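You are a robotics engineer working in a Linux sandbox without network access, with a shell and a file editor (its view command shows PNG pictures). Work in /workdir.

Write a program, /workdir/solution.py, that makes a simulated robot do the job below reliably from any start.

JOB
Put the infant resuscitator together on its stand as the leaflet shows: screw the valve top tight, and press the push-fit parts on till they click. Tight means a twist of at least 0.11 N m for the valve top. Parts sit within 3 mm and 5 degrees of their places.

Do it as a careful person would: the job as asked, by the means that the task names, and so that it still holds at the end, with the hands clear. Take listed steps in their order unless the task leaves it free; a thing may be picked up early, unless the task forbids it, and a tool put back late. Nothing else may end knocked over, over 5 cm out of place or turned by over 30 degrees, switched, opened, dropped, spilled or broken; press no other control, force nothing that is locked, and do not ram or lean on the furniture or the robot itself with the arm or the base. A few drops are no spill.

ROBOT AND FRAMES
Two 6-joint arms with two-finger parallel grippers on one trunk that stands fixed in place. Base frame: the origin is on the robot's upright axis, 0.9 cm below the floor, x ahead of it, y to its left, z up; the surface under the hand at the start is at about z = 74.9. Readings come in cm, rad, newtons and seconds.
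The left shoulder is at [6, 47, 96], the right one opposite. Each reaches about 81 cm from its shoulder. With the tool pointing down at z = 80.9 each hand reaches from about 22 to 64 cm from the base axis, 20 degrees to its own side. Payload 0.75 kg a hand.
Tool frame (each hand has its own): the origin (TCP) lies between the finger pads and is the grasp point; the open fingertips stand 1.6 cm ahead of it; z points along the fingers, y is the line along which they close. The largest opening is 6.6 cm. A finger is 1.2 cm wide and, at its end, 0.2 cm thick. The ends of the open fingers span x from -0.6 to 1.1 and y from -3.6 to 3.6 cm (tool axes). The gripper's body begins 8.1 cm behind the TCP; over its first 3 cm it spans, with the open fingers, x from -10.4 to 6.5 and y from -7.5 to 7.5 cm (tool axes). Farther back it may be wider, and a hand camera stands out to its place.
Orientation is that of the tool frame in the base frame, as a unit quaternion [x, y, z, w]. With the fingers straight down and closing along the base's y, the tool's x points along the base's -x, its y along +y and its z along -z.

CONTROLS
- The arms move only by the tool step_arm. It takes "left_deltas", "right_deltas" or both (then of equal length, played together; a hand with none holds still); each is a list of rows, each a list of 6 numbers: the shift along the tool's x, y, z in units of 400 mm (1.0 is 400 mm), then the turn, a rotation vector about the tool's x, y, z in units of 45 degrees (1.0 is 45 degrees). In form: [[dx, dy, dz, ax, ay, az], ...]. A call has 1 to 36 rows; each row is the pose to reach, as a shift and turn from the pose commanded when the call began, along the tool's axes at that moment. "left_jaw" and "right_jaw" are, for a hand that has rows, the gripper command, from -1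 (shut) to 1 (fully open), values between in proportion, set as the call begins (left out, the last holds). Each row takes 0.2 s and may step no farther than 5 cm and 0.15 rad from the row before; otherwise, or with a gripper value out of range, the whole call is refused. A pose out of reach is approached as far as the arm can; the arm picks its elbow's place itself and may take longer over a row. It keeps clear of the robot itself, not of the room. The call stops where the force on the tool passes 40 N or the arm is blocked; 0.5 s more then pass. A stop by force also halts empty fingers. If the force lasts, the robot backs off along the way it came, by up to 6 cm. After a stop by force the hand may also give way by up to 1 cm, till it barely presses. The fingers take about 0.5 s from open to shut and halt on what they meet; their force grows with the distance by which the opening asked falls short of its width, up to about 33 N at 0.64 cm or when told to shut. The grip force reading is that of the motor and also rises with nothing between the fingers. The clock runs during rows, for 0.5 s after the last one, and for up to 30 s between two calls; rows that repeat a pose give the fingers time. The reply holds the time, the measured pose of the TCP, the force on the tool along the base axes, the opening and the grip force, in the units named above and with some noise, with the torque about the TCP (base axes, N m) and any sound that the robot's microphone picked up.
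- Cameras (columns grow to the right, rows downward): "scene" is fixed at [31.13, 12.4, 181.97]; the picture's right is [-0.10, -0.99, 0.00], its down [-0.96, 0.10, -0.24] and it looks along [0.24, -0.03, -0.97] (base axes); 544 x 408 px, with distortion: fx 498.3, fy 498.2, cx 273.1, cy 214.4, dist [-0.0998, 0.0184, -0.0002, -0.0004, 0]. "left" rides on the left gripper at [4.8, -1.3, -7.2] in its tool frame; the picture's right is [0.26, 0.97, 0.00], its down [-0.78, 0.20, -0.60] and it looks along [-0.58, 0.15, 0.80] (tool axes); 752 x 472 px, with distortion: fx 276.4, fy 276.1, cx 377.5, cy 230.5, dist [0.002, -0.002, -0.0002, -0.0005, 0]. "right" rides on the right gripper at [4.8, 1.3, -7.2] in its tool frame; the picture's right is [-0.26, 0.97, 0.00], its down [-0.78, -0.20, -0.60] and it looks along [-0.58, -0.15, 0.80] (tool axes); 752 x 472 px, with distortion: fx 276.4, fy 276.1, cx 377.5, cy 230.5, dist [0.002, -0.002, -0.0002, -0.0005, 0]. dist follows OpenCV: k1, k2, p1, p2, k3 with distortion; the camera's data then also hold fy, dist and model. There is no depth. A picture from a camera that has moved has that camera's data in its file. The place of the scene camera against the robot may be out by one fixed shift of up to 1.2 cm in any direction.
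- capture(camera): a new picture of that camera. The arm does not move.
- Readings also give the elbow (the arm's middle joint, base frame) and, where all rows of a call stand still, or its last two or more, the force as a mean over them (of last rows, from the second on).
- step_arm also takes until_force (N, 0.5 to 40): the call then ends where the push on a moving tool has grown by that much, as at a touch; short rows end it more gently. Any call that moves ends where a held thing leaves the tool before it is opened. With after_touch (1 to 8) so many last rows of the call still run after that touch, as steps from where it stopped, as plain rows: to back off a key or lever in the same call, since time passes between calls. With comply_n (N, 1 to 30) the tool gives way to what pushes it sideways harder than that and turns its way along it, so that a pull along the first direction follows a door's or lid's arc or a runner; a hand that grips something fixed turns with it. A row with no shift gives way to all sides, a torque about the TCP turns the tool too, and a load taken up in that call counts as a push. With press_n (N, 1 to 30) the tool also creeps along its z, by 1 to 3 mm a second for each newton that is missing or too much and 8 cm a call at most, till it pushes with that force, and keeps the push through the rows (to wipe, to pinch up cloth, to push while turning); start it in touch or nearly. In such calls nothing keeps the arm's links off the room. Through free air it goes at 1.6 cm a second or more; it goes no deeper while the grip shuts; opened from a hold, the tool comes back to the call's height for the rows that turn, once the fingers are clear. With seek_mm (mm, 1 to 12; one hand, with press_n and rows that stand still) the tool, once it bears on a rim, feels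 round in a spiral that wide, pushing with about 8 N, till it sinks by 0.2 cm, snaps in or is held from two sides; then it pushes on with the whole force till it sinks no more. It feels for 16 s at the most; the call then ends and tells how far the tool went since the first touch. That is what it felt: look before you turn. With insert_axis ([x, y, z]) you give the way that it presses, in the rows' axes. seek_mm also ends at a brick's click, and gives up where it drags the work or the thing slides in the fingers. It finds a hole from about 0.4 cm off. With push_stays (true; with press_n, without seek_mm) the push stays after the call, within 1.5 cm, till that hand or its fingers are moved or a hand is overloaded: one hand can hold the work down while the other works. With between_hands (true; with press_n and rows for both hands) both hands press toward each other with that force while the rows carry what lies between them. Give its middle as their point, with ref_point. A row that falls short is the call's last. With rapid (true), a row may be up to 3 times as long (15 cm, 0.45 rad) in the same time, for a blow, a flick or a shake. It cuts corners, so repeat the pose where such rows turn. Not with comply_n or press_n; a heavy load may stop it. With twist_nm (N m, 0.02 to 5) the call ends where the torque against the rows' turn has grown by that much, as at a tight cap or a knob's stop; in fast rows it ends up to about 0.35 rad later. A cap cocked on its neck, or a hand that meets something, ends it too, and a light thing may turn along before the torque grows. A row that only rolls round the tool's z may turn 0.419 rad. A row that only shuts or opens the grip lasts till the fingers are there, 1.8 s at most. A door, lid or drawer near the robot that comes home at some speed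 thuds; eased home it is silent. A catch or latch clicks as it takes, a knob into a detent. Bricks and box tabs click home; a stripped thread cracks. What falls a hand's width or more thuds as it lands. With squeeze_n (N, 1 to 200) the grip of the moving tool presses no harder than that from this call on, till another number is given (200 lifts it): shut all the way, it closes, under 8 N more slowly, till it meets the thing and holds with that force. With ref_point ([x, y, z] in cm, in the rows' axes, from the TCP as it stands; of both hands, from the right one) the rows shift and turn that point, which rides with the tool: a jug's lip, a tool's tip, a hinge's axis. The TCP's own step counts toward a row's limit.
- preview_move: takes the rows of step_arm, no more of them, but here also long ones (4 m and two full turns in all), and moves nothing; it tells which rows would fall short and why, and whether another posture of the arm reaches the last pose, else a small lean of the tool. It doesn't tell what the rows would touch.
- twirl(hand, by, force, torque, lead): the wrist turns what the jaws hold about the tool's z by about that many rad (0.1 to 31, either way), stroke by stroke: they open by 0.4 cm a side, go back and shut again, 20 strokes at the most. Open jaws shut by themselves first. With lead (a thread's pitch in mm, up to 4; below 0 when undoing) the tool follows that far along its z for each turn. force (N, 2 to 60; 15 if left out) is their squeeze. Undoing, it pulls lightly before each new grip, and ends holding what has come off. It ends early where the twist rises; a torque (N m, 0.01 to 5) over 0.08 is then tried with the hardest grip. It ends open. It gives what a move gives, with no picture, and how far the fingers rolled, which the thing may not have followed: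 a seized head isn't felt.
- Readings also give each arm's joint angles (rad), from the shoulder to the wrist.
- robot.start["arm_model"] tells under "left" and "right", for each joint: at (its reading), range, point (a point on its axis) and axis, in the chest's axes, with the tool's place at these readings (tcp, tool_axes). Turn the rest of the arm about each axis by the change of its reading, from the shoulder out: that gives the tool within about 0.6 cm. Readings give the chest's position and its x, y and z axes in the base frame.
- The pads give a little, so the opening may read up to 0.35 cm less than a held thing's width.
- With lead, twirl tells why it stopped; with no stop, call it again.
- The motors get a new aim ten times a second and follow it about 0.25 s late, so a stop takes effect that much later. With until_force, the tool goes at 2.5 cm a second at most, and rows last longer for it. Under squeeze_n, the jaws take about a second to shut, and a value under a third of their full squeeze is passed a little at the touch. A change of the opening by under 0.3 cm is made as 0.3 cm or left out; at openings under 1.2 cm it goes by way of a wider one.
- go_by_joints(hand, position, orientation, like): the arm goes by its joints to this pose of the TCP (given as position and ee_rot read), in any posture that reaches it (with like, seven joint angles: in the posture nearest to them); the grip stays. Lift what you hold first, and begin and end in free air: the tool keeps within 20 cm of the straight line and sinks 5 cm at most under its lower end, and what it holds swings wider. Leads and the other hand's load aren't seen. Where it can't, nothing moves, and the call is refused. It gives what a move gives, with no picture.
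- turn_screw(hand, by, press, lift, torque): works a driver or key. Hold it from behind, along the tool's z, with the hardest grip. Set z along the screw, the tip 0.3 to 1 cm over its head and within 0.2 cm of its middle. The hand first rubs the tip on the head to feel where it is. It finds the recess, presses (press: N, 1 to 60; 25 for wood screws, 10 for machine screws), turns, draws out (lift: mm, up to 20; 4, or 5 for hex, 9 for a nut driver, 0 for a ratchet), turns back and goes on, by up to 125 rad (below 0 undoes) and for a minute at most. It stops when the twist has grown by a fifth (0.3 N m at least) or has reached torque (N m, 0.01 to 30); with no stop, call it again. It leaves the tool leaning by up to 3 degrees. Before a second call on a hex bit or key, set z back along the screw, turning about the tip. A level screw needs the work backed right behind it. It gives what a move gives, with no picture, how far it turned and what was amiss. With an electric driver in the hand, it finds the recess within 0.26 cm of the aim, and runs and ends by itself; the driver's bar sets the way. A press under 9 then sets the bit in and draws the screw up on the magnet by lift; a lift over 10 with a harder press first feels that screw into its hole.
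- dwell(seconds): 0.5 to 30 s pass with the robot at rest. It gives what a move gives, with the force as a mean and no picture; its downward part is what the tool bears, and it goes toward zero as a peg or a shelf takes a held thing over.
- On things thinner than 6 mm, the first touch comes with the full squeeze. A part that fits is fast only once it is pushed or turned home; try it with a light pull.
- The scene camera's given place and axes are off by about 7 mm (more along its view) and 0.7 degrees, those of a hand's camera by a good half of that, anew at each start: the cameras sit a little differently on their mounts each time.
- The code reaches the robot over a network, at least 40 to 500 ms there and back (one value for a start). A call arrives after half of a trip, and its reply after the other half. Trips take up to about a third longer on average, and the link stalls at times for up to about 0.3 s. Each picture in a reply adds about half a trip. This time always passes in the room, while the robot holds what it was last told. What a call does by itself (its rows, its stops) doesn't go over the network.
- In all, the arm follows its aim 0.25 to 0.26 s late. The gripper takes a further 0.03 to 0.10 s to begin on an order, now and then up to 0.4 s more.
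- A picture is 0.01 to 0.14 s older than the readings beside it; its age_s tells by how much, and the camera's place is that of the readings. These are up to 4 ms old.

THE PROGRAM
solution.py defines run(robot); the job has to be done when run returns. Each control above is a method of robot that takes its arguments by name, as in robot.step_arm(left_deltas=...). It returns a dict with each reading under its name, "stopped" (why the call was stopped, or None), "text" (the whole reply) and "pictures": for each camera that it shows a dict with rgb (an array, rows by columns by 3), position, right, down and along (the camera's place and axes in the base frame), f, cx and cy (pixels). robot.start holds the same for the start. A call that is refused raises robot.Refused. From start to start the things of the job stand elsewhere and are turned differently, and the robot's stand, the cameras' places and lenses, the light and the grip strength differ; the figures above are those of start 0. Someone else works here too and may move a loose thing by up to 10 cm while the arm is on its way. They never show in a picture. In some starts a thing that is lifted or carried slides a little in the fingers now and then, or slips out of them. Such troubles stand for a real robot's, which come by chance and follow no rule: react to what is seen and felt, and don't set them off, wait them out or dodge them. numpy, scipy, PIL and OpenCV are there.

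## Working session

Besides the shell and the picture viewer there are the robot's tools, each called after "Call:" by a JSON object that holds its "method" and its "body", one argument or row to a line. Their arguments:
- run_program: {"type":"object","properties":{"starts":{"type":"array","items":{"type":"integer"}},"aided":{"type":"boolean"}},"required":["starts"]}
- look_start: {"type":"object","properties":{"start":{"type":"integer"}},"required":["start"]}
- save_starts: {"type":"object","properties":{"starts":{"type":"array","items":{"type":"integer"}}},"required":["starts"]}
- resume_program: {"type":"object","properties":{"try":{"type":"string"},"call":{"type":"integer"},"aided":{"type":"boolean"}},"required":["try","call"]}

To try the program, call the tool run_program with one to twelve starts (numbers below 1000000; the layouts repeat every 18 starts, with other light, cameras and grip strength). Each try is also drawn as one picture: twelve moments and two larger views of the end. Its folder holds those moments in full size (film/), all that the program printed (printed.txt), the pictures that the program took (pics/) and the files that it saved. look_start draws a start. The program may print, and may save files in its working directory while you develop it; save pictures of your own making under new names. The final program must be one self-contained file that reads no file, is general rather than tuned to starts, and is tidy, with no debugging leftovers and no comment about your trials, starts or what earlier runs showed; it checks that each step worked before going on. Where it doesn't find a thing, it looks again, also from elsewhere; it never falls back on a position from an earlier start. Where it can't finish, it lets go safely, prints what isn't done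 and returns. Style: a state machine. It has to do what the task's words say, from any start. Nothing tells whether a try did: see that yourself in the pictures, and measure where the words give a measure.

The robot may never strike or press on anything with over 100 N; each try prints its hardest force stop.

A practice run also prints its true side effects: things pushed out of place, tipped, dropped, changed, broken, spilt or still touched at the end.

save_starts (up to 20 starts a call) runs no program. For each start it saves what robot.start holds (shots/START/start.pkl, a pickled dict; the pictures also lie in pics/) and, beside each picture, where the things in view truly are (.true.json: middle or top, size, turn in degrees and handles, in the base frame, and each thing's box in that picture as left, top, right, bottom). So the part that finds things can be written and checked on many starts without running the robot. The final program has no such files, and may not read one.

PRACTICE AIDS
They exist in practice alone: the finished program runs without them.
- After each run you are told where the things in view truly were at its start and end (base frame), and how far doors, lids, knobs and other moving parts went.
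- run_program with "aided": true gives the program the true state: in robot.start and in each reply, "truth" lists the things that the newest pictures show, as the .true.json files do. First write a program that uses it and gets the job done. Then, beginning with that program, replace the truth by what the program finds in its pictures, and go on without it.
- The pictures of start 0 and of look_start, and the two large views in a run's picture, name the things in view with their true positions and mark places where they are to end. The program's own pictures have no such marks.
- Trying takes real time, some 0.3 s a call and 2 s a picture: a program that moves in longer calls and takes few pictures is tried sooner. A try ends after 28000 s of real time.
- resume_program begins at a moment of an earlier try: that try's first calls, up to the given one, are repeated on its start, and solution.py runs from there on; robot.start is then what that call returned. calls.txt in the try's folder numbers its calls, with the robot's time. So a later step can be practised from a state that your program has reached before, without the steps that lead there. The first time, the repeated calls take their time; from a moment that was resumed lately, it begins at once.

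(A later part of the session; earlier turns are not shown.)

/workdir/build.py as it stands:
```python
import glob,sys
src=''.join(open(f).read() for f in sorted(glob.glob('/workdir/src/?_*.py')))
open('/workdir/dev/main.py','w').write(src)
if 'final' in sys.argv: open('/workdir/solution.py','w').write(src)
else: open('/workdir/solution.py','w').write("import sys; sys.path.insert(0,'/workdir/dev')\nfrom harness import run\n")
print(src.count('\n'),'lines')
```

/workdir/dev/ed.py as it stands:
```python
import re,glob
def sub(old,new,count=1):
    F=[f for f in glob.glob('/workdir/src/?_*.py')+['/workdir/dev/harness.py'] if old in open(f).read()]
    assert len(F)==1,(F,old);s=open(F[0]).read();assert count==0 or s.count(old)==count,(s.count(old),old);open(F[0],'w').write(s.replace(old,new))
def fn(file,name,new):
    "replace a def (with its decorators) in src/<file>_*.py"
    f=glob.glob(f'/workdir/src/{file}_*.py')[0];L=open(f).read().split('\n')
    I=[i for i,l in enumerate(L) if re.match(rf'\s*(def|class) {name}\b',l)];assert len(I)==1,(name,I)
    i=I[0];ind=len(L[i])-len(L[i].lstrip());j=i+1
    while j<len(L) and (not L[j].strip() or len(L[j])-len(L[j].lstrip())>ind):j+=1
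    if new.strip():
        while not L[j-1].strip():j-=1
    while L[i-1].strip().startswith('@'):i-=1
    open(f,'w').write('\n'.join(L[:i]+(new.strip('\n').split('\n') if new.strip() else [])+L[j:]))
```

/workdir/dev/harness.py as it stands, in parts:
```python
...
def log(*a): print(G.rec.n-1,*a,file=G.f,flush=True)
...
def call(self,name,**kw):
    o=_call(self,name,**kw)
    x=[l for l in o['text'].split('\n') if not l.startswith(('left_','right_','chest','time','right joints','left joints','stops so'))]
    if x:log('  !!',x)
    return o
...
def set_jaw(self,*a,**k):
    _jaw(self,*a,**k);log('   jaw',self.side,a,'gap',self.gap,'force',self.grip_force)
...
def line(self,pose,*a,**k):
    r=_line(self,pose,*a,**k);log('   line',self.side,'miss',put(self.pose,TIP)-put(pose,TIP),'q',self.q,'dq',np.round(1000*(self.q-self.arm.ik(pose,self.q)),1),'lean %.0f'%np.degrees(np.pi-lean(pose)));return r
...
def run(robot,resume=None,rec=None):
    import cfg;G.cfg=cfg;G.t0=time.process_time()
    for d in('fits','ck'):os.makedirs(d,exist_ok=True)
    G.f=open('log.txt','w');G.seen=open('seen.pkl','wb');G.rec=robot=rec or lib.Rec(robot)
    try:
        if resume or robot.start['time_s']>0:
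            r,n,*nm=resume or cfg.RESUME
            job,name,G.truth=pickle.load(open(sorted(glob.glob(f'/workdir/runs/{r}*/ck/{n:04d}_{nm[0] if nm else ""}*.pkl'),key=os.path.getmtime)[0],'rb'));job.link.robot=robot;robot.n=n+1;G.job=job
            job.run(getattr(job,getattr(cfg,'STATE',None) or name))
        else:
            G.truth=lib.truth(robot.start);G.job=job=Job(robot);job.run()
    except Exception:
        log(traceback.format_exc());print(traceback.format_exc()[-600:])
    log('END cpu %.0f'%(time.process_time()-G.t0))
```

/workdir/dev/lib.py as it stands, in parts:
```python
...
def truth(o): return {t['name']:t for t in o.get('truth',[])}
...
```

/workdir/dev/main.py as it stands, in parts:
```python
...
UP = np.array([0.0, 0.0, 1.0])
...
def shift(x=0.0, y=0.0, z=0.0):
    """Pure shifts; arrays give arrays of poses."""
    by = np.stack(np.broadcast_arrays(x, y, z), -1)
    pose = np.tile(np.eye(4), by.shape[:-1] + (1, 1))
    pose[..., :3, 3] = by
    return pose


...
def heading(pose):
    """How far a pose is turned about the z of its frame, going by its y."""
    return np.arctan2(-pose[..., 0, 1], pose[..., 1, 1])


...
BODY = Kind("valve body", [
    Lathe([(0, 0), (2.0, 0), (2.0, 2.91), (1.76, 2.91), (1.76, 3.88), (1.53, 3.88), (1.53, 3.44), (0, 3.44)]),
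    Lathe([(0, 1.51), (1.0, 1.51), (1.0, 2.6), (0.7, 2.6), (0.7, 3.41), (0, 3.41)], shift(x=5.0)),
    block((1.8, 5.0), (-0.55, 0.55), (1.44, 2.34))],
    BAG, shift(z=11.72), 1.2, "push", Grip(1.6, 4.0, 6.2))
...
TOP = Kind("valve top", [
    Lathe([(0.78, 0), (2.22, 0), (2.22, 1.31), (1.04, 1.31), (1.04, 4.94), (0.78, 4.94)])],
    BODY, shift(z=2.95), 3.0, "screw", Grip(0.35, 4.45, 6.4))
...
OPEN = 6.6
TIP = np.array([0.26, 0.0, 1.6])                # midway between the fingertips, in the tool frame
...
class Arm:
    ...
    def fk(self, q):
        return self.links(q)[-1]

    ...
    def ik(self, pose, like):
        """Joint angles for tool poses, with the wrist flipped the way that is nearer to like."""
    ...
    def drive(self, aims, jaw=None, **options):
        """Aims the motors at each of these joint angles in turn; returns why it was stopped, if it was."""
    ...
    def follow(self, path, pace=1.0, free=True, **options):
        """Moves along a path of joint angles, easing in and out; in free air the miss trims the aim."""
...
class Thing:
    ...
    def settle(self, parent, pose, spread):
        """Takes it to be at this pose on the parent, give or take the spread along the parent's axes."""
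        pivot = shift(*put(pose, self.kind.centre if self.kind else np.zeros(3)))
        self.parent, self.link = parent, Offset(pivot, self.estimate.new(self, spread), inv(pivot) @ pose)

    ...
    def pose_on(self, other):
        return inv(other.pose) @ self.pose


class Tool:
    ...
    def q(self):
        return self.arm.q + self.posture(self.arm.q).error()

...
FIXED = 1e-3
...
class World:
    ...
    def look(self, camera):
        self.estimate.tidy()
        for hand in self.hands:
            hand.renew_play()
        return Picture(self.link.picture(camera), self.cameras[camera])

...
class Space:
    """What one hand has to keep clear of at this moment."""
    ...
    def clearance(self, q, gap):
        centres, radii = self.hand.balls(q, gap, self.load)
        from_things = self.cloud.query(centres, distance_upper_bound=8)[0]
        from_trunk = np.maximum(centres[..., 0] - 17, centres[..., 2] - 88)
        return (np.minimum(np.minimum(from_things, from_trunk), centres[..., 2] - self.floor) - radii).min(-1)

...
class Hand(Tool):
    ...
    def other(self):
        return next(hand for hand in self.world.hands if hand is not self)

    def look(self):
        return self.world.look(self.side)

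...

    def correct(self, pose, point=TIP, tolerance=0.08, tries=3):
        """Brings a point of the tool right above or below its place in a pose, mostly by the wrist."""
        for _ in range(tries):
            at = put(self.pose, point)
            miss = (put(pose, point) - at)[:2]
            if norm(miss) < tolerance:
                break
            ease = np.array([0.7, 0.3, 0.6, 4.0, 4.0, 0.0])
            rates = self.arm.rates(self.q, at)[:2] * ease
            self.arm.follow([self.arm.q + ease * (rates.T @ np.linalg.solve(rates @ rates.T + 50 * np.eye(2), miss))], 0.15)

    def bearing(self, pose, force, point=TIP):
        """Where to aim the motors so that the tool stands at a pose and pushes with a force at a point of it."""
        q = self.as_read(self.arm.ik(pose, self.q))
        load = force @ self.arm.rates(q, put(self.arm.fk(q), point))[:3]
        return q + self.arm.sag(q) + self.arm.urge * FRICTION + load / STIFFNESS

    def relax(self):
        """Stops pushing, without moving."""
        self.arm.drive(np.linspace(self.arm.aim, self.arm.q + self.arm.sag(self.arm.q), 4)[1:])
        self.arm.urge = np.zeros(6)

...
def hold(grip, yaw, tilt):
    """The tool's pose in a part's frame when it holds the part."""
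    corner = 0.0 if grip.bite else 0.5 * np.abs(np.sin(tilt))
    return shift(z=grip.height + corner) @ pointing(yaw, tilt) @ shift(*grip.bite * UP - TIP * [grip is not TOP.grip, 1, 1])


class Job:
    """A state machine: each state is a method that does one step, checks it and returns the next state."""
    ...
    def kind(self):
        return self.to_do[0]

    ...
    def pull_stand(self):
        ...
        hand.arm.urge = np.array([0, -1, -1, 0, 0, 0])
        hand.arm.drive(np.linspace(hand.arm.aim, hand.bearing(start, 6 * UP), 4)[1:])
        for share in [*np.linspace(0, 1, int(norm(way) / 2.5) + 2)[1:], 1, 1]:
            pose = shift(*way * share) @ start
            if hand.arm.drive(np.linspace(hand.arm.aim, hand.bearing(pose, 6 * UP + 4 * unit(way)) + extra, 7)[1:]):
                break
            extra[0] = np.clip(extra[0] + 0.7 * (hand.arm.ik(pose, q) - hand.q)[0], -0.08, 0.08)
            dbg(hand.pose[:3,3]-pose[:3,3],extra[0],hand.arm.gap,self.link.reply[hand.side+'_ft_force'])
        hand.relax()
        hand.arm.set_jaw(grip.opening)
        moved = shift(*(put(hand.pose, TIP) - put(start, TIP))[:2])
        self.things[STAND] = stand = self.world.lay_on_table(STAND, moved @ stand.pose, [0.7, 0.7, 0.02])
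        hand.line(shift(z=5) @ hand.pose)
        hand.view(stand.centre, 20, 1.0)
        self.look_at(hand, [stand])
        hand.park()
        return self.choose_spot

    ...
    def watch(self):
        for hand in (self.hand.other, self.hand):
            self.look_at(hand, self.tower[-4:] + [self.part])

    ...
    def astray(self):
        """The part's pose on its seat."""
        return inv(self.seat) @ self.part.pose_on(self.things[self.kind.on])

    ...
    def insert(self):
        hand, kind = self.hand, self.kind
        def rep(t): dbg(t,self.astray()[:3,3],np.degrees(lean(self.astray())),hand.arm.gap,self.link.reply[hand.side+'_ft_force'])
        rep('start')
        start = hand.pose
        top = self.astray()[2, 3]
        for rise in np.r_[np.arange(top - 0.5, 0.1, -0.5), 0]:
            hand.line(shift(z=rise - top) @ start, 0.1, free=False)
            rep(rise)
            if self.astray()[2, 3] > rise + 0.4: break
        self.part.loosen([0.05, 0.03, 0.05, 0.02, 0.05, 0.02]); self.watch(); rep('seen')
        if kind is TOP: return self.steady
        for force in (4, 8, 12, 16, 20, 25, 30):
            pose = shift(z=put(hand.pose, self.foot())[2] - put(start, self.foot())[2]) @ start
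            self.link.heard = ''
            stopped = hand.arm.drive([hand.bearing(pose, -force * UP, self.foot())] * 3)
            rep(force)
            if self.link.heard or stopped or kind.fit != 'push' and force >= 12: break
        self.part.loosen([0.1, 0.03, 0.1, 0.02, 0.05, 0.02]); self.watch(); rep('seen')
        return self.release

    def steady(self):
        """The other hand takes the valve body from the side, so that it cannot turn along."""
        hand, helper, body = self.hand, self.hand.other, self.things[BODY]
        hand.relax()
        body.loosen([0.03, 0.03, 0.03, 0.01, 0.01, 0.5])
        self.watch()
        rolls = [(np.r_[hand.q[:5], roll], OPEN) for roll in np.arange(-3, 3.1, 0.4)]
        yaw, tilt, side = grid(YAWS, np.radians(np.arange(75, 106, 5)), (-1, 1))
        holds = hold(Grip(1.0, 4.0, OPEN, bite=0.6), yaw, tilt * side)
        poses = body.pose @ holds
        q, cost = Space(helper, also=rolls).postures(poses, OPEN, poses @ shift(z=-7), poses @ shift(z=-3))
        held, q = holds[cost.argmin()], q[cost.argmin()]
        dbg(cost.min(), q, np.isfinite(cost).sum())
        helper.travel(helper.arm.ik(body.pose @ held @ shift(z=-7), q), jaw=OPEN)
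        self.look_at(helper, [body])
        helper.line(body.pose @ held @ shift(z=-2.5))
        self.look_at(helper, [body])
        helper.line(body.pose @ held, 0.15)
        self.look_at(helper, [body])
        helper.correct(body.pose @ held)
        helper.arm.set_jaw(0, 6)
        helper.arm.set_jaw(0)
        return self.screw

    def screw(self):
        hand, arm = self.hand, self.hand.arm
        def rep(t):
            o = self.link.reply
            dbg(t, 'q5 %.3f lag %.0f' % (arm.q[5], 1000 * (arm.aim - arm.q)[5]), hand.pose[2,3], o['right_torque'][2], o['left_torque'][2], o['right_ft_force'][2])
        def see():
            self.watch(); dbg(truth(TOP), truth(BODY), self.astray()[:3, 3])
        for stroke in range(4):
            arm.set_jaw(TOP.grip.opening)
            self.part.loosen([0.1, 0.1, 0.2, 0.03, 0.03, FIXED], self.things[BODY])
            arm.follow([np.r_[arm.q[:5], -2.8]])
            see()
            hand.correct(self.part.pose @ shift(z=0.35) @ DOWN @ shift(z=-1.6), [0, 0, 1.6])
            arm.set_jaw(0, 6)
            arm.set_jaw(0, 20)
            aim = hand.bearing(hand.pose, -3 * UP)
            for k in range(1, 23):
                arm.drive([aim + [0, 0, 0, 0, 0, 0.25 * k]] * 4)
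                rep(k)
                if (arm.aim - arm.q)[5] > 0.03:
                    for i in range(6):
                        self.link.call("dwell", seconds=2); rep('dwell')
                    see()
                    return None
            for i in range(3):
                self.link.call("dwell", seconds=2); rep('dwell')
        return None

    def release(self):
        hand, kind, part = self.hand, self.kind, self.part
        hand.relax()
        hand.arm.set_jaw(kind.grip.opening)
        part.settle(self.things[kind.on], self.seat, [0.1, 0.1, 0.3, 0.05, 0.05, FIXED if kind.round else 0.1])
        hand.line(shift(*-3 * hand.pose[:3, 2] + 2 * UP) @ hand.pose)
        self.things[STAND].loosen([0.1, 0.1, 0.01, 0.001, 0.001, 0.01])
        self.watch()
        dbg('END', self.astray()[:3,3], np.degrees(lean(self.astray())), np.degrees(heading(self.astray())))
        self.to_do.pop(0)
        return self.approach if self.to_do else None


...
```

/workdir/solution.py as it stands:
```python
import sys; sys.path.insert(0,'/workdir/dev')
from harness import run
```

Call:
{"method": "resume_program", "body": {
  "try": "013_start17",
  "call": 374,
  "aided": true
}}

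```text
start 17: the program ran to its end; ended at 995 s after 127 calls; force stops 0; side effects: resus body is still touched; resus top is still touched; picture: runs/014_start17/film.png
truly, at the start (base frame, cm): resuscitator stand middle [57.4, -11.7, 75.0], turned -92.0 degrees; intake housing middle [46.4, 19.3, 77.0], turned -8.0 degrees; intake disc middle [47.1, 30.8, 74.6], turned 102.0 degrees; lip valve middle [52.9, -44.0, 74.5], turned -44.0 degrees; membrane ring middle [55.8, -33.9, 73.7], turned -116.0 degrees; resuscitator bag middle [58.4, 30.5, 77.1], turned -98.0 degrees; valve body middle [56.8, 17.1, 76.0], turned 93.0 degrees; valve top middle [34.3, -31.1, 76.5], turned -97.0 degrees; exhaust diverter middle [40.3, -24.1, 74.8], turned 81.0 degrees; face mask middle [41.5, -37.4, 76.0], turned -45.0 degrees; pressure limiter middle [39.8, -30.1, 75.0], turned 20.0 degrees; valve parts tray middle [39.8, -31.8, 73.9], turned -97.0 degrees; bag parts tray middle [54.6, 24.0, 73.9], turned -103.0 degrees
truly, at the end (base frame, cm): resuscitator stand middle [38.4, -2.4, 75.0], turned -87.0 degrees; intake housing middle [38.3, -2.4, 77.6], turned -20.0 degrees; lip valve middle [38.2, -2.6, 94.5], turned -21.0 degrees; membrane ring middle [55.8, -33.9, 73.7], turned -116.0 degrees; resuscitator bag middle [38.3, -2.5, 84.6], turned 35.0 degrees; valve body middle [36.2, -2.7, 91.9], turned -177.0 degrees; valve top middle [38.2, -2.7, 95.4], turned -29.0 degrees; exhaust diverter middle [40.3, -24.1, 74.8], turned 81.0 degrees; face mask middle [41.5, -37.4, 76.0], turned -45.0 degrees; pressure limiter middle [39.8, -30.1, 75.0], turned 20.0 degrees; valve parts tray middle [39.8, -31.8, 73.9], turned -97.0 degrees; bag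 parts tray middle [54.6, 24.0, 73.9], turned -103.0 degrees
```

```bash
cd /workdir && ./lg 014
```

```text
374 STATE screw valve top t 741 cpu 0
375    jaw right (6.4,) gap 6.39 force 0.1
378    dbg valve top [38.6, -2.4, 96.0] yaw -18 tilt 1 valve body [36.6, -2.5, 92.1] yaw -177 tilt 1 [0.02 0.07 0.6 ]
379    jaw right (0, 6) gap 4.44 force 4.8
380    jaw right (0, 20) gap 4.39 force 18.1
381    dbg 1 q5 -2.557 lag 7 95.11 -0.02 -0.09 0.3
382    dbg 2 q5 -2.316 lag 16 95.1 0.09 -0.13 0.1
383    dbg 3 q5 -2.065 lag 15 95.1 0.06 -0.08 0.5
384    dbg 4 q5 -1.817 lag 17 95.03 0.09 -0.05 3.1
385    dbg 5 q5 -1.560 lag 10 95.0 0.07 0.02 1.1
386    dbg 6 q5 -1.304 lag 4 95.0 0.03 0.06 0.4
387    dbg 7 q5 -1.058 lag 8 95.0 0.03 0.01 0.6
388    dbg 8 q5 -0.806 lag 6 95.0 0.07 -0.01 -0.8
389    dbg 9 q5 -0.557 lag 7 94.98 0.04 0.03 -0.3
390    dbg 10 q5 -0.314 lag 14 95.03 0.0 0.14 -2.5
391    dbg 11 q5 -0.070 lag 20 95.03 0.06 -0.01 -0.4
392    dbg 12 q5 0.187 lag 13 94.95 0.12 0.05 5.6
393    dbg 13 q5 0.436 lag 14 94.95 0.05 0.09 -0.5
394    dbg 14 q5 0.684 lag 16 94.94 0.06 0.13 0.0
395    dbg 15 q5 0.939 lag 11 94.94 0.05 0.14 -0.2
396    dbg 16 q5 1.190 lag 10 94.94 0.06 0.13 -0.6
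397    dbg 17 q5 1.442 lag 8 94.95 0.04 0.18 0.1
398    dbg 18 q5 1.691 lag 9 94.95 0.07 0.15 1.3
399    dbg 19 q5 1.941 lag 9 94.99 0.07 0.1 -0.1
400    dbg 20 q5 2.187 lag 13 94.98 0.08 0.05 -0.2
401    dbg 21 q5 2.440 lag 10 94.99 0.08 0.03 -0.1
402    dbg 22 q5 2.690 lag 10 94.96 0.01 0.02 -2.4
403    dbg dwell q5 2.690 lag 10 94.96 0.01 0.03 -2.5
404    dbg dwell q5 2.690 lag 10 94.96 0.0 0.05 -1.6
405    dbg dwell q5 2.690 lag 10 94.97 0.0 0.06 -1.0
406    jaw right (6.4,) gap 6.42 force 0.1
410    dbg valve top [38.5, -2.5, 95.7] yaw 33 tilt 0 valve body [36.5, -2.6, 91.9] yaw -177 tilt 0 [-0.03 -0.01  0.4 ]
412    jaw right (0, 6) gap 4.46 force 5.0
413    jaw right (0, 20) gap 4.44 force 18.6
414    dbg 1 q5 -2.567 lag 13 94.75 0.09 -0.04 5.2
415    dbg 2 q5 -2.314 lag 10 94.77 0.05 0.07 -1.0
416    dbg 3 q5 -2.065 lag 11 94.77 0.04 0.06 -0.1
417    dbg 4 q5 -1.815 lag 11 94.84 0.01 0.11 -2.7
418    dbg 5 q5 -1.567 lag 13 94.83 0.1 0.17 2.2
419    dbg 6 q5 -1.311 lag 7 94.83 0.05 0.07 0.6
420    dbg 7 q5 -1.063 lag 9 94.84 0.01 0.05 -0.7
421    dbg 8 q5 -0.812 lag 8 94.85 0.02 0.03 0.0
422    dbg 9 q5 -0.560 lag 6 94.88 0.04 0.0 -0.4
423    dbg 10 q5 -0.316 lag 12 94.87 0.1 -0.07 0.6
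424    dbg 11 q5 -0.066 lag 12 94.83 0.11 -0.09 4.8
425    dbg 12 q5 0.183 lag 13 94.83 0.06 -0.09 1.5
426    dbg 13 q5 0.433 lag 13 94.81 0.1 -0.13 6.4
427    dbg 14 q5 0.682 lag 14 94.8 0.06 -0.13 1.7
428    dbg 15 q5 0.937 lag 9 94.8 0.01 -0.13 1.6
429    dbg 16 q5 1.187 lag 9 94.8 0.08 -0.04 2.1
430    dbg 17 q5 1.436 lag 10 94.75 0.1 -0.11 8.0
431    dbg 18 q5 1.682 lag 14 94.75 0.08 -0.04 6.6
432    dbg 19 q5 1.930 lag 16 94.72 0.02 -0.02 0.0
433    dbg 20 q5 2.185 lag 11 94.71 0.05 0.0 2.7
434    dbg 21 q5 2.429 lag 17 94.71 0.05 -0.1 0.0
435    dbg 22 q5 2.683 lag 13 94.71 0.04 -0.1 0.4
436    dbg dwell q5 2.684 lag 12 94.71 0.01 -0.09 0.1
437    dbg dwell q5 2.684 lag 12 94.71 0.03 -0.06 0.1
438    dbg dwell q5 2.684 lag 12 94.71 0.02 -0.1 -1.3
439    jaw right (6.4,) gap 6.42 force 0.0
443    dbg valve top [38.4, -2.5, 95.5] yaw 77 tilt 0 valve body [36.4, -2.6, 91.8] yaw -177 tilt 0 [-0.06 -0.02  0.25]
446    jaw right (0, 6) gap 4.39 force 6.8
447    jaw right (0, 20) gap 4.37 force 18.0
448    dbg 1 q5 -2.567 lag 14 94.63 0.03 0.0 -0.7
449    dbg 2 q5 -2.311 lag 8 94.67 0.03 -0.12 -0.7
450    dbg 3 q5 -2.063 lag 10 94.68 0.09 -0.08 3.4
451    dbg 4 q5 -1.817 lag 14 94.67 0.13 -0.04 2.5
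452    dbg 5 q5 -1.567 lag 14 94.68 0.1 -0.01 2.8
453    dbg 6 q5 -1.312 lag 9 94.68 0.06 -0.02 -0.3
454    dbg 7 q5 -1.065 lag 12 94.69 0.07 0.06 1.7
455    dbg 8 q5 -0.813 lag 10 94.69 0.07 0.02 0.8
456    dbg 9 q5 -0.560 lag 7 94.69 0.09 -0.03 -0.7
457    dbg 10 q5 -0.316 lag 13 94.7 0.02 -0.01 0.6
458    dbg 11 q5 -0.065 lag 12 94.7 0.08 -0.06 -0.5
459    dbg 12 q5 0.185 lag 12 94.73 0.04 0.07 -2.7
460    dbg 13 q5 0.431 lag 16 94.73 0.05 -0.23 0.8
461    dbg 14 q5 0.677 lag 20 94.72 0.06 -0.17 0.4
462    dbg 15 q5 0.934 lag 13 94.73 0.08 -0.06 4.5
463    dbg 16 q5 1.183 lag 14 94.67 0.08 -0.03 8.5
464    dbg 17 q5 1.431 lag 16 94.67 0.12 0.09 2.2
465    dbg 18 q5 1.682 lag 15 94.67 0.09 0.14 3.8
466    dbg 19 q5 1.936 lag 11 94.66 0.09 0.19 3.0
467    dbg 20 q5 2.182 lag 15 94.66 0.09 0.1 1.9
468    dbg 21 q5 2.433 lag 14 94.62 0.08 0.01 5.7
469    dbg 22 q5 2.677 lag 20 94.62 0.08 -0.18 0.7
470    dbg dwell q5 2.677 lag 20 94.62 0.06 -0.03 0.7
471    dbg dwell q5 2.677 lag 20 94.62 0.06 -0.05 -0.4
472    dbg dwell q5 2.677 lag 20 94.62 0.02 0.02 0.5
473    jaw right (6.4,) gap 6.42 force 0.0
477    dbg valve top [38.3, -2.6, 95.4] yaw 126 tilt 1 valve body [36.3, -2.7, 91.8] yaw -177 tilt 1 [-0.09 -0.08  0.14]
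481    jaw right (0, 6) gap 4.49 force 5.1
482    jaw right (0, 20) gap 4.44 force 18.6
483    dbg 1 q5 -2.562 lag 10 94.48 0.04 -0.09 -0.3
484    dbg 2 q5 -2.320 lag 18 94.48 0.02 -0.12 0.7
485    dbg 3 q5 -2.068 lag 16 94.48 0.05 -0.05 0.2
486    dbg 4 q5 -1.815 lag 13 94.5 0.02 0.07 0.2
487    dbg 5 q5 -1.562 lag 10 94.5 0.05 0.08 0.6
488    dbg 6 q5 -1.312 lag 10 94.51 0.02 0.09 -1.3
489    dbg 7 q5 -1.065 lag 13 94.51 0.06 0.14 2.1
490    dbg 8 q5 -0.810 lag 8 94.51 0.08 0.03 1.9
491    dbg 9 q5 -0.565 lag 13 94.52 0.05 0.01 -0.2
492    dbg 10 q5 -0.326 lag 24 94.56 0.14 0.0 -2.7
493    dbg 11 q5 -0.087 lag 35 94.56 0.25 -0.09 0.6
494    dbg dwell q5 -0.087 lag 35 94.56 0.24 -0.08 0.1
495    dbg dwell q5 -0.087 lag 35 94.55 0.17 -0.1 0.7
496    dbg dwell q5 -0.086 lag 34 94.57 0.19 -0.04 -0.3
497    dbg dwell q5 -0.086 lag 34 94.57 0.24 -0.08 -0.3
498    dbg dwell q5 -0.086 lag 34 94.57 0.19 -0.02 0.0
499    dbg dwell q5 -0.086 lag 34 94.57 0.19 -0.04 0.6
501    dbg valve top [38.2, -2.7, 95.4] yaw -29 tilt 1 valve body [36.2, -2.7, 91.9] yaw -177 tilt 1 [-0.09 -0.11  0.12]
```

```bash
cd /workdir/dev; cat > cfg.py <<'E'
from harness import *
RESUME=('013',374);STATE='more'
def more(self):
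    hand,arm=self.hand,self.hand.arm
    self.link.call('dwell',seconds=.5)
    for k in range(16):
        o=self.link.call('step_arm',right_deltas=[[0,0,0,0,0,.12/(np.pi/4)]]*4,squeeze_n=20 if k<8 else 200,right_jaw=-1)
        T=[o['right_torque'][2]]+[self.link.call('dwell',seconds=.5)['right_torque'][2] for i in range(3)]
        self.hand.other.look()
        log('dbg',arm.q[5].round(3),T,main.truth(TOP),main.truth(BODY))
Job.more=more
def stop(job,name): return False
E
```

```text
(no output)
```

Call:
{"method": "resume_program", "body": {
  "try": "014_start17",
  "call": 501,
  "aided": true
}}

```text
start 17: the program ran to its end; ended at 1073 s after 81 calls; force stops 0; side effects: resus body is still touched; resus top is still touched; picture: runs/015_start17/film.png
truly, at the start (base frame, cm): resuscitator stand middle [57.4, -11.7, 75.0], turned -92.0 degrees; intake housing middle [46.4, 19.3, 77.0], turned -8.0 degrees; intake disc middle [47.1, 30.8, 74.6], turned 102.0 degrees; lip valve middle [52.9, -44.0, 74.5], turned -44.0 degrees; membrane ring middle [55.8, -33.9, 73.7], turned -116.0 degrees; resuscitator bag middle [58.4, 30.5, 77.1], turned -98.0 degrees; valve body middle [56.8, 17.1, 76.0], turned 93.0 degrees; valve top middle [34.3, -31.1, 76.5], turned -97.0 degrees; exhaust diverter middle [40.3, -24.1, 74.8], turned 81.0 degrees; face mask middle [41.5, -37.4, 76.0], turned -45.0 degrees; pressure limiter middle [39.8, -30.1, 75.0], turned 20.0 degrees; valve parts tray middle [39.8, -31.8, 73.9], turned -97.0 degrees; bag parts tray middle [54.6, 24.0, 73.9], turned -103.0 degrees
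truly, at the end (base frame, cm): resuscitator stand middle [38.4, -2.4, 75.0], turned -87.0 degrees; intake housing middle [38.4, -2.4, 77.5], turned -35.0 degrees; lip valve middle [38.7, -2.8, 94.5], turned -32.0 degrees; membrane ring middle [55.8, -33.9, 73.7], turned -116.0 degrees; resuscitator bag middle [38.5, -2.6, 84.6], turned 19.0 degrees; valve body middle [36.7, -2.3, 91.9], turned 167.0 degrees; valve top middle [38.7, -2.8, 95.4], turned -33.0 degrees; exhaust diverter middle [40.3, -24.1, 74.8], turned 81.0 degrees; face mask middle [41.5, -37.4, 76.0], turned -45.0 degrees; pressure limiter middle [39.8, -30.1, 75.0], turned 20.0 degrees; bag parts tray middle [54.6, 24.0, 73.9], turned -103.0 degrees; valve parts tray middle [39.8, -31.8, 73.9], turned -97.0 degrees
```

```bash
cd /workdir && ./lg 015
```

```text
374 STATE more valve top t 741 cpu 0
380 dbg 0.026 [0.37, 0.35, 0.36, 0.34] valve top [38.2, -2.7, 95.4] yaw -33 tilt 1 valve body [36.2, -2.7, 91.9] yaw -177 tilt 1
385 dbg 0.162 [0.2, 0.26, 0.27, 0.23] valve top [38.2, -2.6, 95.4] yaw -33 tilt 1 valve body [36.3, -2.7, 91.9] yaw -177 tilt 1
390 dbg 0.251 [0.51, 0.46, 0.52, 0.52] valve top [38.2, -2.6, 95.4] yaw -33 tilt 1 valve body [36.2, -2.7, 91.8] yaw -177 tilt 1
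395 dbg 0.374 [0.41, 0.46, 0.43, 0.42] valve top [38.2, -2.7, 95.4] yaw -39 tilt 1 valve body [36.2, -2.5, 91.8] yaw 177 tilt 1
400 dbg 0.506 [0.32, 0.37, 0.34, 0.3] valve top [38.2, -2.8, 95.4] yaw -47 tilt 1 valve body [36.3, -2.3, 91.9] yaw 169 tilt 1
405 dbg 0.6 [0.61, 0.6, 0.61, 0.58] valve top [38.2, -2.8, 95.4] yaw -49 tilt 1 valve body [36.2, -2.3, 91.8] yaw 167 tilt 1
410 dbg 0.731 [0.49, 0.46, 0.45, 0.44] valve top [38.3, -2.7, 95.3] yaw -49 tilt 1 valve body [36.4, -2.2, 91.8] yaw 166 tilt 1
415 dbg 0.88 [0.25, 0.23, 0.23, 0.26] valve top [38.5, -2.6, 95.3] yaw -49 tilt 1 valve body [36.5, -2.1, 91.9] yaw 167 tilt 1
420 dbg 0.972 [0.56, 0.54, 0.52, 0.48] valve top [38.5, -2.6, 95.3] yaw -49 tilt 1 valve body [36.5, -2.1, 91.9] yaw 167 tilt 1
425 dbg 1.11 [0.27, 0.24, 0.26, 0.27] valve top [38.6, -2.6, 95.4] yaw -49 tilt 1 valve body [36.6, -2.1, 91.9] yaw 167 tilt 1
430 dbg 1.255 [0.08, 0.12, 0.06, 0.07] valve top [38.7, -2.6, 95.4] yaw -49 tilt 1 valve body [36.7, -2.1, 91.9] yaw 167 tilt 1
435 dbg 1.372 [0.24, 0.1, 0.1, 0.07] valve top [38.7, -2.5, 95.3] yaw -49 tilt 1 valve body [36.7, -2.1, 91.9] yaw 167 tilt 1
440 dbg 1.51 [-0.11, -0.12, -0.13, -0.13] valve top [38.7, -2.7, 95.4] yaw -43 tilt 1 valve body [36.7, -2.2, 91.9] yaw 167 tilt 1
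441   !! ['stopped in row 3 (right hand): the held thing left the tool; the commanded pose is now the measured one']
445 dbg 1.616 [0.05, 0.04, 0.03, 0.01] valve top [38.7, -2.8, 95.4] yaw -33 tilt 2 valve body [36.7, -2.3, 91.9] yaw 167 tilt 2
450 dbg 1.728 [0.06, 0.03, 0.02, 0.05] valve top [38.7, -2.8, 95.4] yaw -33 tilt 2 valve body [36.7, -2.3, 91.9] yaw 167 tilt 2
455 dbg 1.847 [0.03, -0.01, 0.02, 0.02] valve top [38.7, -2.8, 95.4] yaw -33 tilt 2 valve body [36.7, -2.3, 91.9] yaw 167 tilt 2
```

View /workdir/view/l1.png

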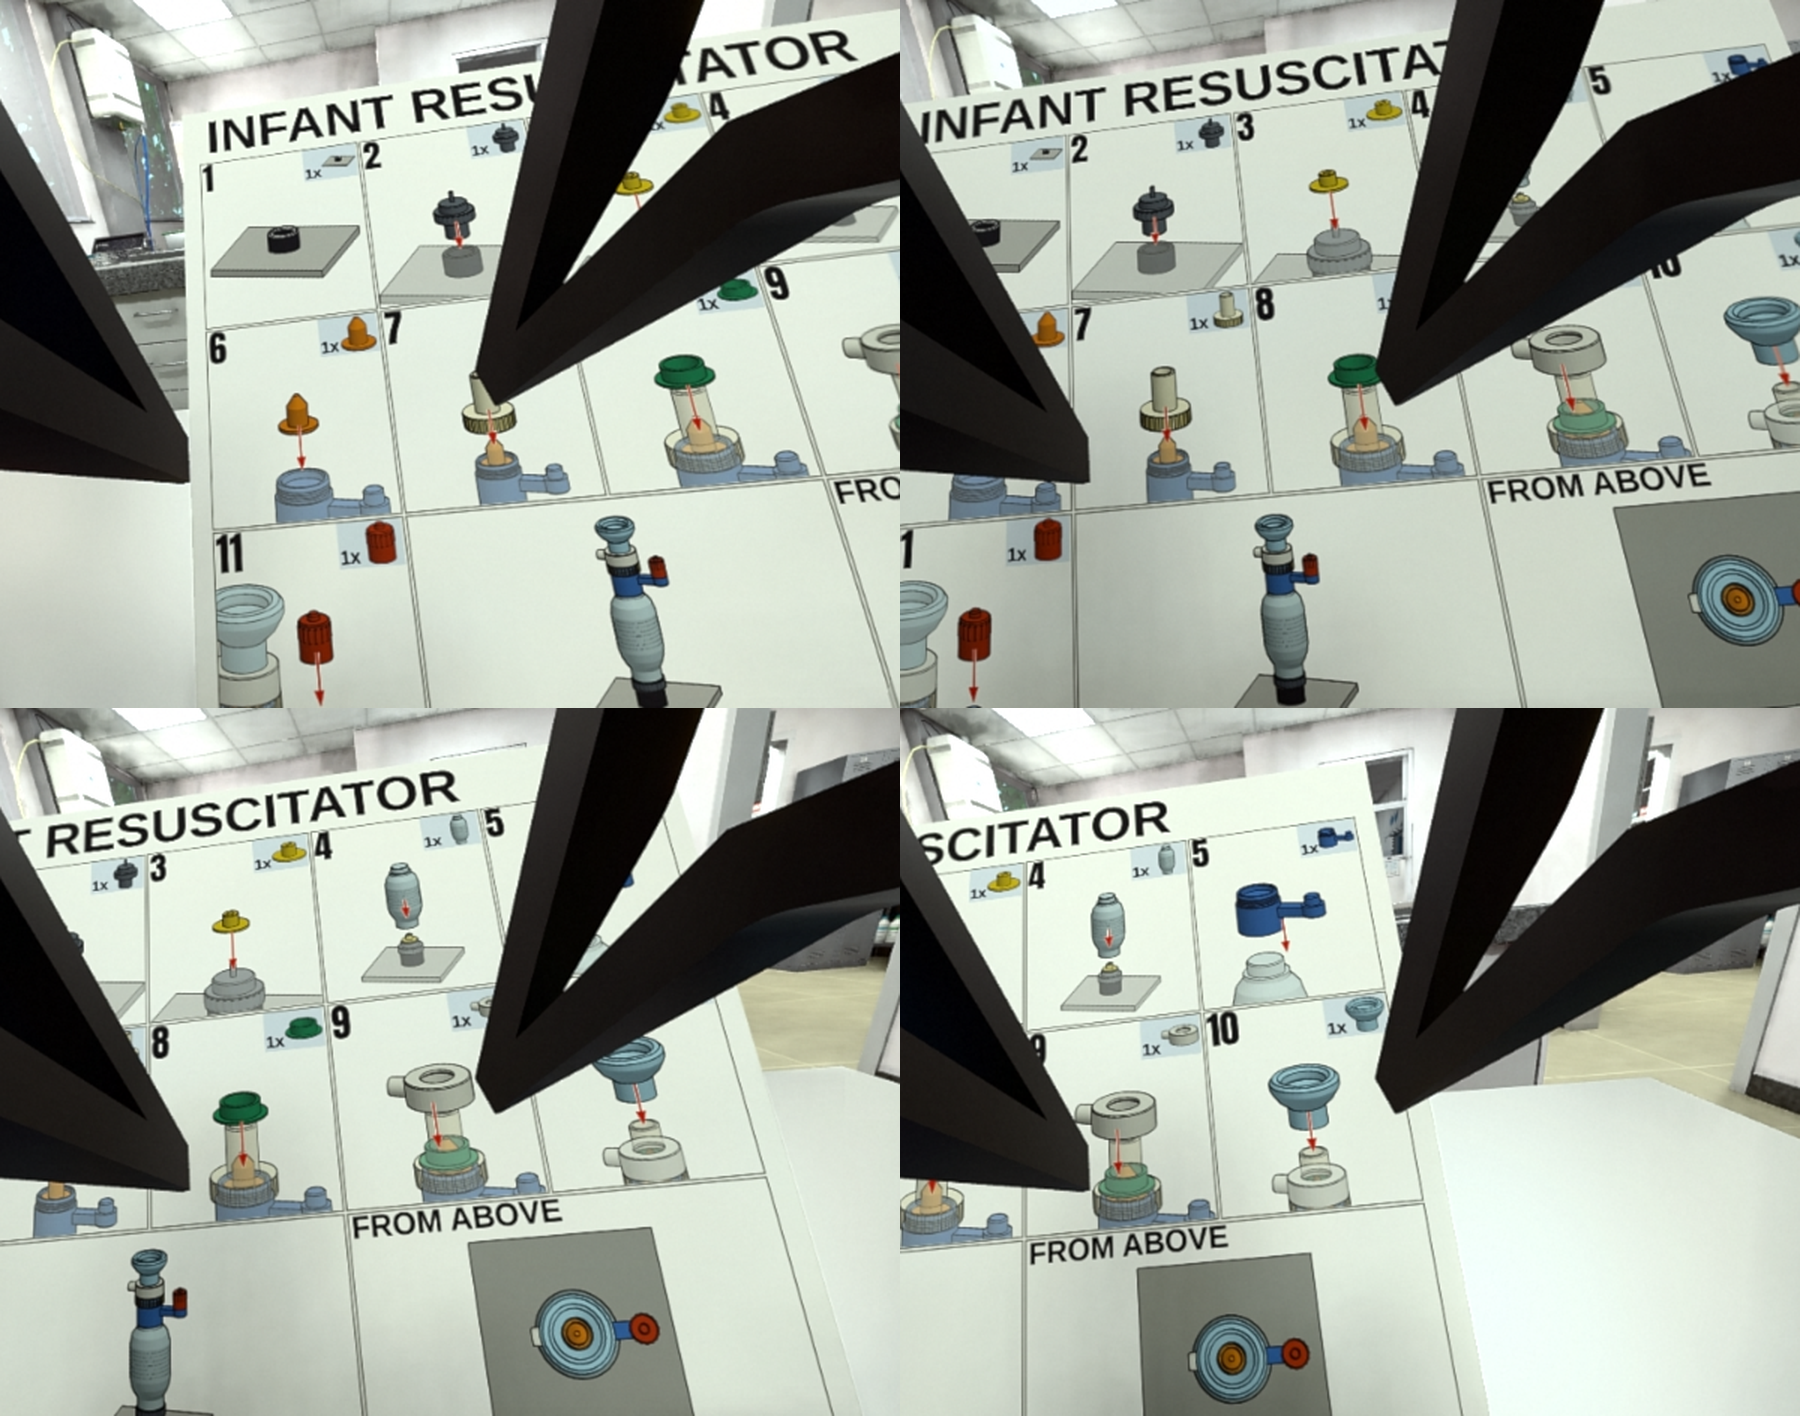

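```bash
cd /workdir/dev && python - <<'E'
from ed import *
fn('h','screw','''
    def screw(self):
        """One stroke of the wrist, or less if the twist shows that the valve top is tight."""
        hand, arm, top, grip = self.hand, self.hand.arm, self.part, TOP.grip
        roll = np.eye(6)[5]
        arm.set_jaw(grip.opening)
        top.settle(self.things[BODY], shift(z=top.pose_on(self.things[BODY])[2, 3]), [0.02, 0.02, 0.2, 0.01, 0.01, FIXED])
        arm.follow([arm.q + (-2.75 - arm.q[5]) * roll])
        self.watch()
        x, y, _ = top.centre - arm.shoulder
        poses = shift(*top.pose[:3, 3]) @ hold(grip, np.arctan2(y, x), np.radians(np.arange(13)))
        q = arm.ik(poses, arm.q * (1 - roll))
        q = q[(q[:, 2] > arm.low[2]).argmax()]
        pose = arm.fk(q + (hand.q - q) * roll)
        hand.line(pose, 0.15)
        hand.correct(pose, TIP * UP, 0.05, 4)
        arm.set_jaw(0, 6)
        arm.set_jaw(0, 20)
        aim = hand.bearing(hand.pose, -3 * UP)
        for angle in np.arange(0.3, 5.5, 0.3):
            arm.drive([aim + angle * roll] * 2)
            dbg(angle, self.twist(0), 1000 * (arm.aim - arm.q)[5])
            if self.twist(0) > 0.17 and self.twist(5) > 0.19:
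                return self.let_go
        return self.screw

    def twist(self, more):
        replies = [self.link.reply] + [self.link.call("dwell", seconds=0.5) for _ in range(more)]
        return np.mean([reply[self.hand.side + "_torque"][2] for reply in replies])

    def let_go(self):
        helper = self.hand.other
        self.hand.relax()
        helper.arm.set_jaw(OPEN)
        helper.line(helper.pose @ shift(z=-7))
        return self.release
''')
sub("        hand.relax()\n        body.loosen","        body.loosen")
sub("if self.link.heard or stopped or kind.fit != 'push' and force >= 12: break","if self.link.heard or stopped: break")
sub("np.degrees(heading(self.astray())))","np.degrees(heading(self.astray())), truth(kind), truth(BODY))")
E
cat > cfg.py <<'E'
from harness import *
RESUME=('013',374)
def stop(job,name): return False
E
cd .. && python build.py
```

```text
1484 lines
```

Call:
{"method": "resume_program", "body": {
  "try": "013_start17",
  "call": 374,
  "aided": true
}}

```text
start 17: the program ran to its end; ended at 960 s after 119 calls; force stops 0; side effects: none; picture: runs/016_start17/film.png
truly, at the start (base frame, cm): resuscitator stand middle [57.4, -11.7, 75.0], turned -92.0 degrees; intake housing middle [46.4, 19.3, 77.0], turned -8.0 degrees; intake disc middle [47.1, 30.8, 74.6], turned 102.0 degrees; lip valve middle [52.9, -44.0, 74.5], turned -44.0 degrees; membrane ring middle [55.8, -33.9, 73.7], turned -116.0 degrees; resuscitator bag middle [58.4, 30.5, 77.1], turned -98.0 degrees; valve body middle [56.8, 17.1, 76.0], turned 93.0 degrees; valve top middle [34.3, -31.1, 76.5], turned -97.0 degrees; exhaust diverter middle [40.3, -24.1, 74.8], turned 81.0 degrees; face mask middle [41.5, -37.4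, 76.0], turned -45.0 degrees; pressure limiter middle [39.8, -30.1, 75.0], turned 20.0 degrees; valve parts tray middle [39.8, -31.8, 73.9], turned -97.0 degrees; bag parts tray middle [54.6, 24.0, 73.9], turned -103.0 degrees
truly, at the end (base frame, cm): resuscitator stand middle [38.4, -2.4, 75.0], turned -87.0 degrees; intake housing middle [38.4, -2.4, 77.5], turned -17.0 degrees; lip valve middle [38.5, -2.7, 94.5], turned -18.0 degrees; membrane ring middle [55.8, -33.9, 73.7], turned -116.0 degrees; resuscitator bag middle [38.4, -2.5, 84.5], turned 38.0 degrees; valve body middle [36.4, -2.8, 91.8], turned -174.0 degrees; valve top middle [38.4, -2.6, 95.3], turned -31.0 degrees; exhaust diverter middle [40.3, -24.1, 74.8], turned 81.0 degrees; face mask middle [41.5, -37.4, 76.0], turned -45.0 degrees; pressure limiter middle [39.8, -30.1, 75.0], turned 20.0 degrees; bag parts tray middle [54.6, 24.0, 73.9], turned -103.0 degrees; valve parts tray middle [39.8, -31.8, 73.9], turned -97.0 degrees
)
  File "/workdir/dev/main.py", line 1475, in release
    hand.line(shift(*-3 * hand.pose[:3, 2] + 2 * UP) @ hand.pose)
    ~~~~~~~~~^^^^^^^^^^^^^^^^^^^^^^^^^^^^^^^^^^^^^^^^^^^^^^^^^^^^
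  File "/workdir/dev/harness.py", line 51, in line
    r=_line(self,pose,*a,**k);log('   line',self.side,'miss',put(self.pose,TIP)-put(pose,TIP),'q',self.q,'dq',np.round(1000*(self.q-self.arm.ik(pose,self.q)),1),'lean %.0f'%np.degrees(np.pi-lean(pose)));return r
  File "/workdir/dev/main.py", line 1114, in line
    raise Trouble(f"out of the {self.side} arm's reach")
main.Trouble: out of the right arm's reach
```

```bash
cd /workdir && ./lg 016 | awk '/let_go/{f=1} !f&&/dbg/{printf "%s/%d ",$4,$5;next} {print}'
```

```text
374 STATE screw valve top t 741 cpu 0
375    jaw right (6.4,) gap 6.39 force 0.1
383    jaw right (0, 6) gap 4.44 force 4.3
384    jaw right (0, 20) gap 4.37 force 18.2
0.09/9 0.02/11 0.05/9 0.08/7 0.02/9 0.11/14 0.06/8 0.04/8 0.07/11 0.02/9 0.1/9 0.09/7 0.02/14 0.03/9 0.06/7 0.11/10 0.06/13 0.08/10 402 STATE screw valve top t 794 cpu 1
403    jaw right (6.4,) gap 6.42 force 0.0
413    jaw right (0, 6) gap 4.49 force 5.3
414    jaw right (0, 20) gap 4.44 force 18.1
0.04/4 0.07/6 0.02/4 0.03/11 0.03/9 0.06/9 0.03/7 0.07/8 0.05/10 0.07/6 0.04/9 0.03/6 0.07/11 0.09/7 0.1/2 0.07/7 0.05/7 0.09/8 432 STATE screw valve top t 849 cpu 2
433    jaw right (6.4,) gap 6.44 force 0.0
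443    jaw right (0, 6) gap 4.39 force 7.4
444    jaw right (0, 20) gap 4.37 force 18.4
0.02/3 0.02/6 0.03/6 0.1/4 0.02/5 0.02/3 0.05/7 0.03/3 0.03/12 -0.03/3 0.02/6 0.03/6 0.05/7 0.03/5 0.07/9 0.07/7 0.03/7 0.01/6 462 STATE screw valve top t 902 cpu 3
463    jaw right (6.4,) gap 6.44 force 0.0
472    jaw right (0, 6) gap 4.35 force 6.3
473    jaw right (0, 20) gap 4.3 force 18.5
0.0/5 0.04/9 0.05/7 -0.01/8 0.02/6 0.04/4 -0.01/4 0.06/6 0.17/14 0.29/26 488 STATE let_go valve top t 950 cpu 4
490    jaw left (6.6,) gap 6.55 force 0.0
491 STATE release valve top t 957 cpu 4
493    jaw right (6.4,) gap 6.39 force 0.1
  File "/workdir/dev/harness.py", line 85, in run
    job.run(getattr(job,getattr(cfg,'STATE',None) or name))
  File "/workdir/dev/main.py", line 1184, in run
  File "/workdir/dev/harness.py", line 59, in step
  File "/workdir/dev/main.py", line 1187, in step
  File "/workdir/dev/main.py", line 1475, in release
  File "/workdir/dev/harness.py", line 51, in line
  File "/workdir/dev/main.py", line 1114, in line
    raise Trouble(f"out of the {self.side} arm's reach")
main.Trouble: out of the right arm's reach
```

```bash
cd /workdir/dev && python - <<'E'
from ed import *
sub('''    def correct(self, pose''','''    def withdraw(self):
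        """Draws the open fingers off what they are round, by the easiest way that does not brush it."""
        angle = np.radians(np.arange(-90, 91, 15))
        far = np.array([[1.5], [3.0], [4.5]])
        poses = self.pose @ shift(far * np.sin(angle), 0, -far * np.cos(angle))
        q = self.arm.ik(poses, self.q)
        room = np.minimum(q - self.arm.low, self.arm.high - q).min(-1)
        cost = np.exp(-room / 0.05) + np.exp(-Space(self).clearance(q, self.arm.gap) / 0.3) + ((q - self.q) ** 2).max(-1)
        self.line(poses[-1, (cost.sum(0) + 0.5 * angle ** 2 - 0.15 * poses[-1, :, 2, 3]).argmin()])

    def correct(self, pose''')
sub("hand.line(shift(*-3 * hand.pose[:3, 2] + 2 * UP) @ hand.pose)","hand.withdraw()")
sub("            dbg(angle, self.twist(0), 1000 * (arm.aim - arm.q)[5])\n","")
sub("print(traceback.format_exc()[-600:])","print(traceback.format_exc()[-150:])")
E
cat > cfg.py <<'E'
from harness import *
RESUME=('016',491)
def stop(job,name): return False
E
cd .. && python build.py
```

```text
1493 lines
```

Call:
{"method": "resume_program", "body": {
  "try": "016_start17",
  "call": 491,
  "aided": true
}}

```text
start 17: the program ran to its end; ended at 1360 s after 224 calls; force stops 0; side effects: none; picture: runs/017_start17/film.png
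truly, at the start (base frame, cm): resuscitator stand middle [57.4, -11.7, 75.0], turned -92.0 degrees; intake housing middle [46.4, 19.3, 77.0], turned -8.0 degrees; intake disc middle [47.1, 30.8, 74.6], turned 102.0 degrees; lip valve middle [52.9, -44.0, 74.5], turned -44.0 degrees; membrane ring middle [55.8, -33.9, 73.7], turned -116.0 degrees; resuscitator bag middle [58.4, 30.5, 77.1], turned -98.0 degrees; valve body middle [56.8, 17.1, 76.0], turned 93.0 degrees; valve top middle [34.3, -31.1, 76.5], turned -97.0 degrees; exhaust diverter middle [40.3, -24.1, 74.8], turned 81.0 degrees; face mask middle [41.5, -37.4, 76.0], turned -45.0 degrees; pressure limiter middle [39.8, -30.1, 75.0], turned 20.0 degrees; valve parts tray middle [39.8, -31.8, 73.9], turned -97.0 degrees; bag parts tray middle [54.6, 24.0, 73.9], turned -103.0 degrees
truly, at the end (base frame, cm): resuscitator stand middle [38.4, -2.4, 75.0], turned -87.0 degrees; intake housing middle [38.4, -2.4, 77.5], turned -13.0 degrees; lip valve middle [38.4, -2.5, 94.5], turned -16.0 degrees; membrane ring middle [43.1, 25.6, 74.8], turned -90.0 degrees; resuscitator bag middle [38.4, -2.4, 84.5], turned 41.0 degrees; valve body middle [36.5, -2.7, 91.8], turned -171.0 degrees; valve top middle [38.4, -2.4, 95.3], turned -25.0 degrees; exhaust diverter middle [38.9, -2.0, 95.2], turned -138.0 degrees; face mask middle [38.5, -2.4, 98.1], turned -87.0 degrees; pressure limiter middle [33.5, -3.2, 93.8], turned -109.0 degrees; valve parts tray middle [39.8, -31.8, 73.9], turned -97.0 degrees; bag parts tray middle [54.6, 24.0, 73.9], turned -103.0 degrees
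```

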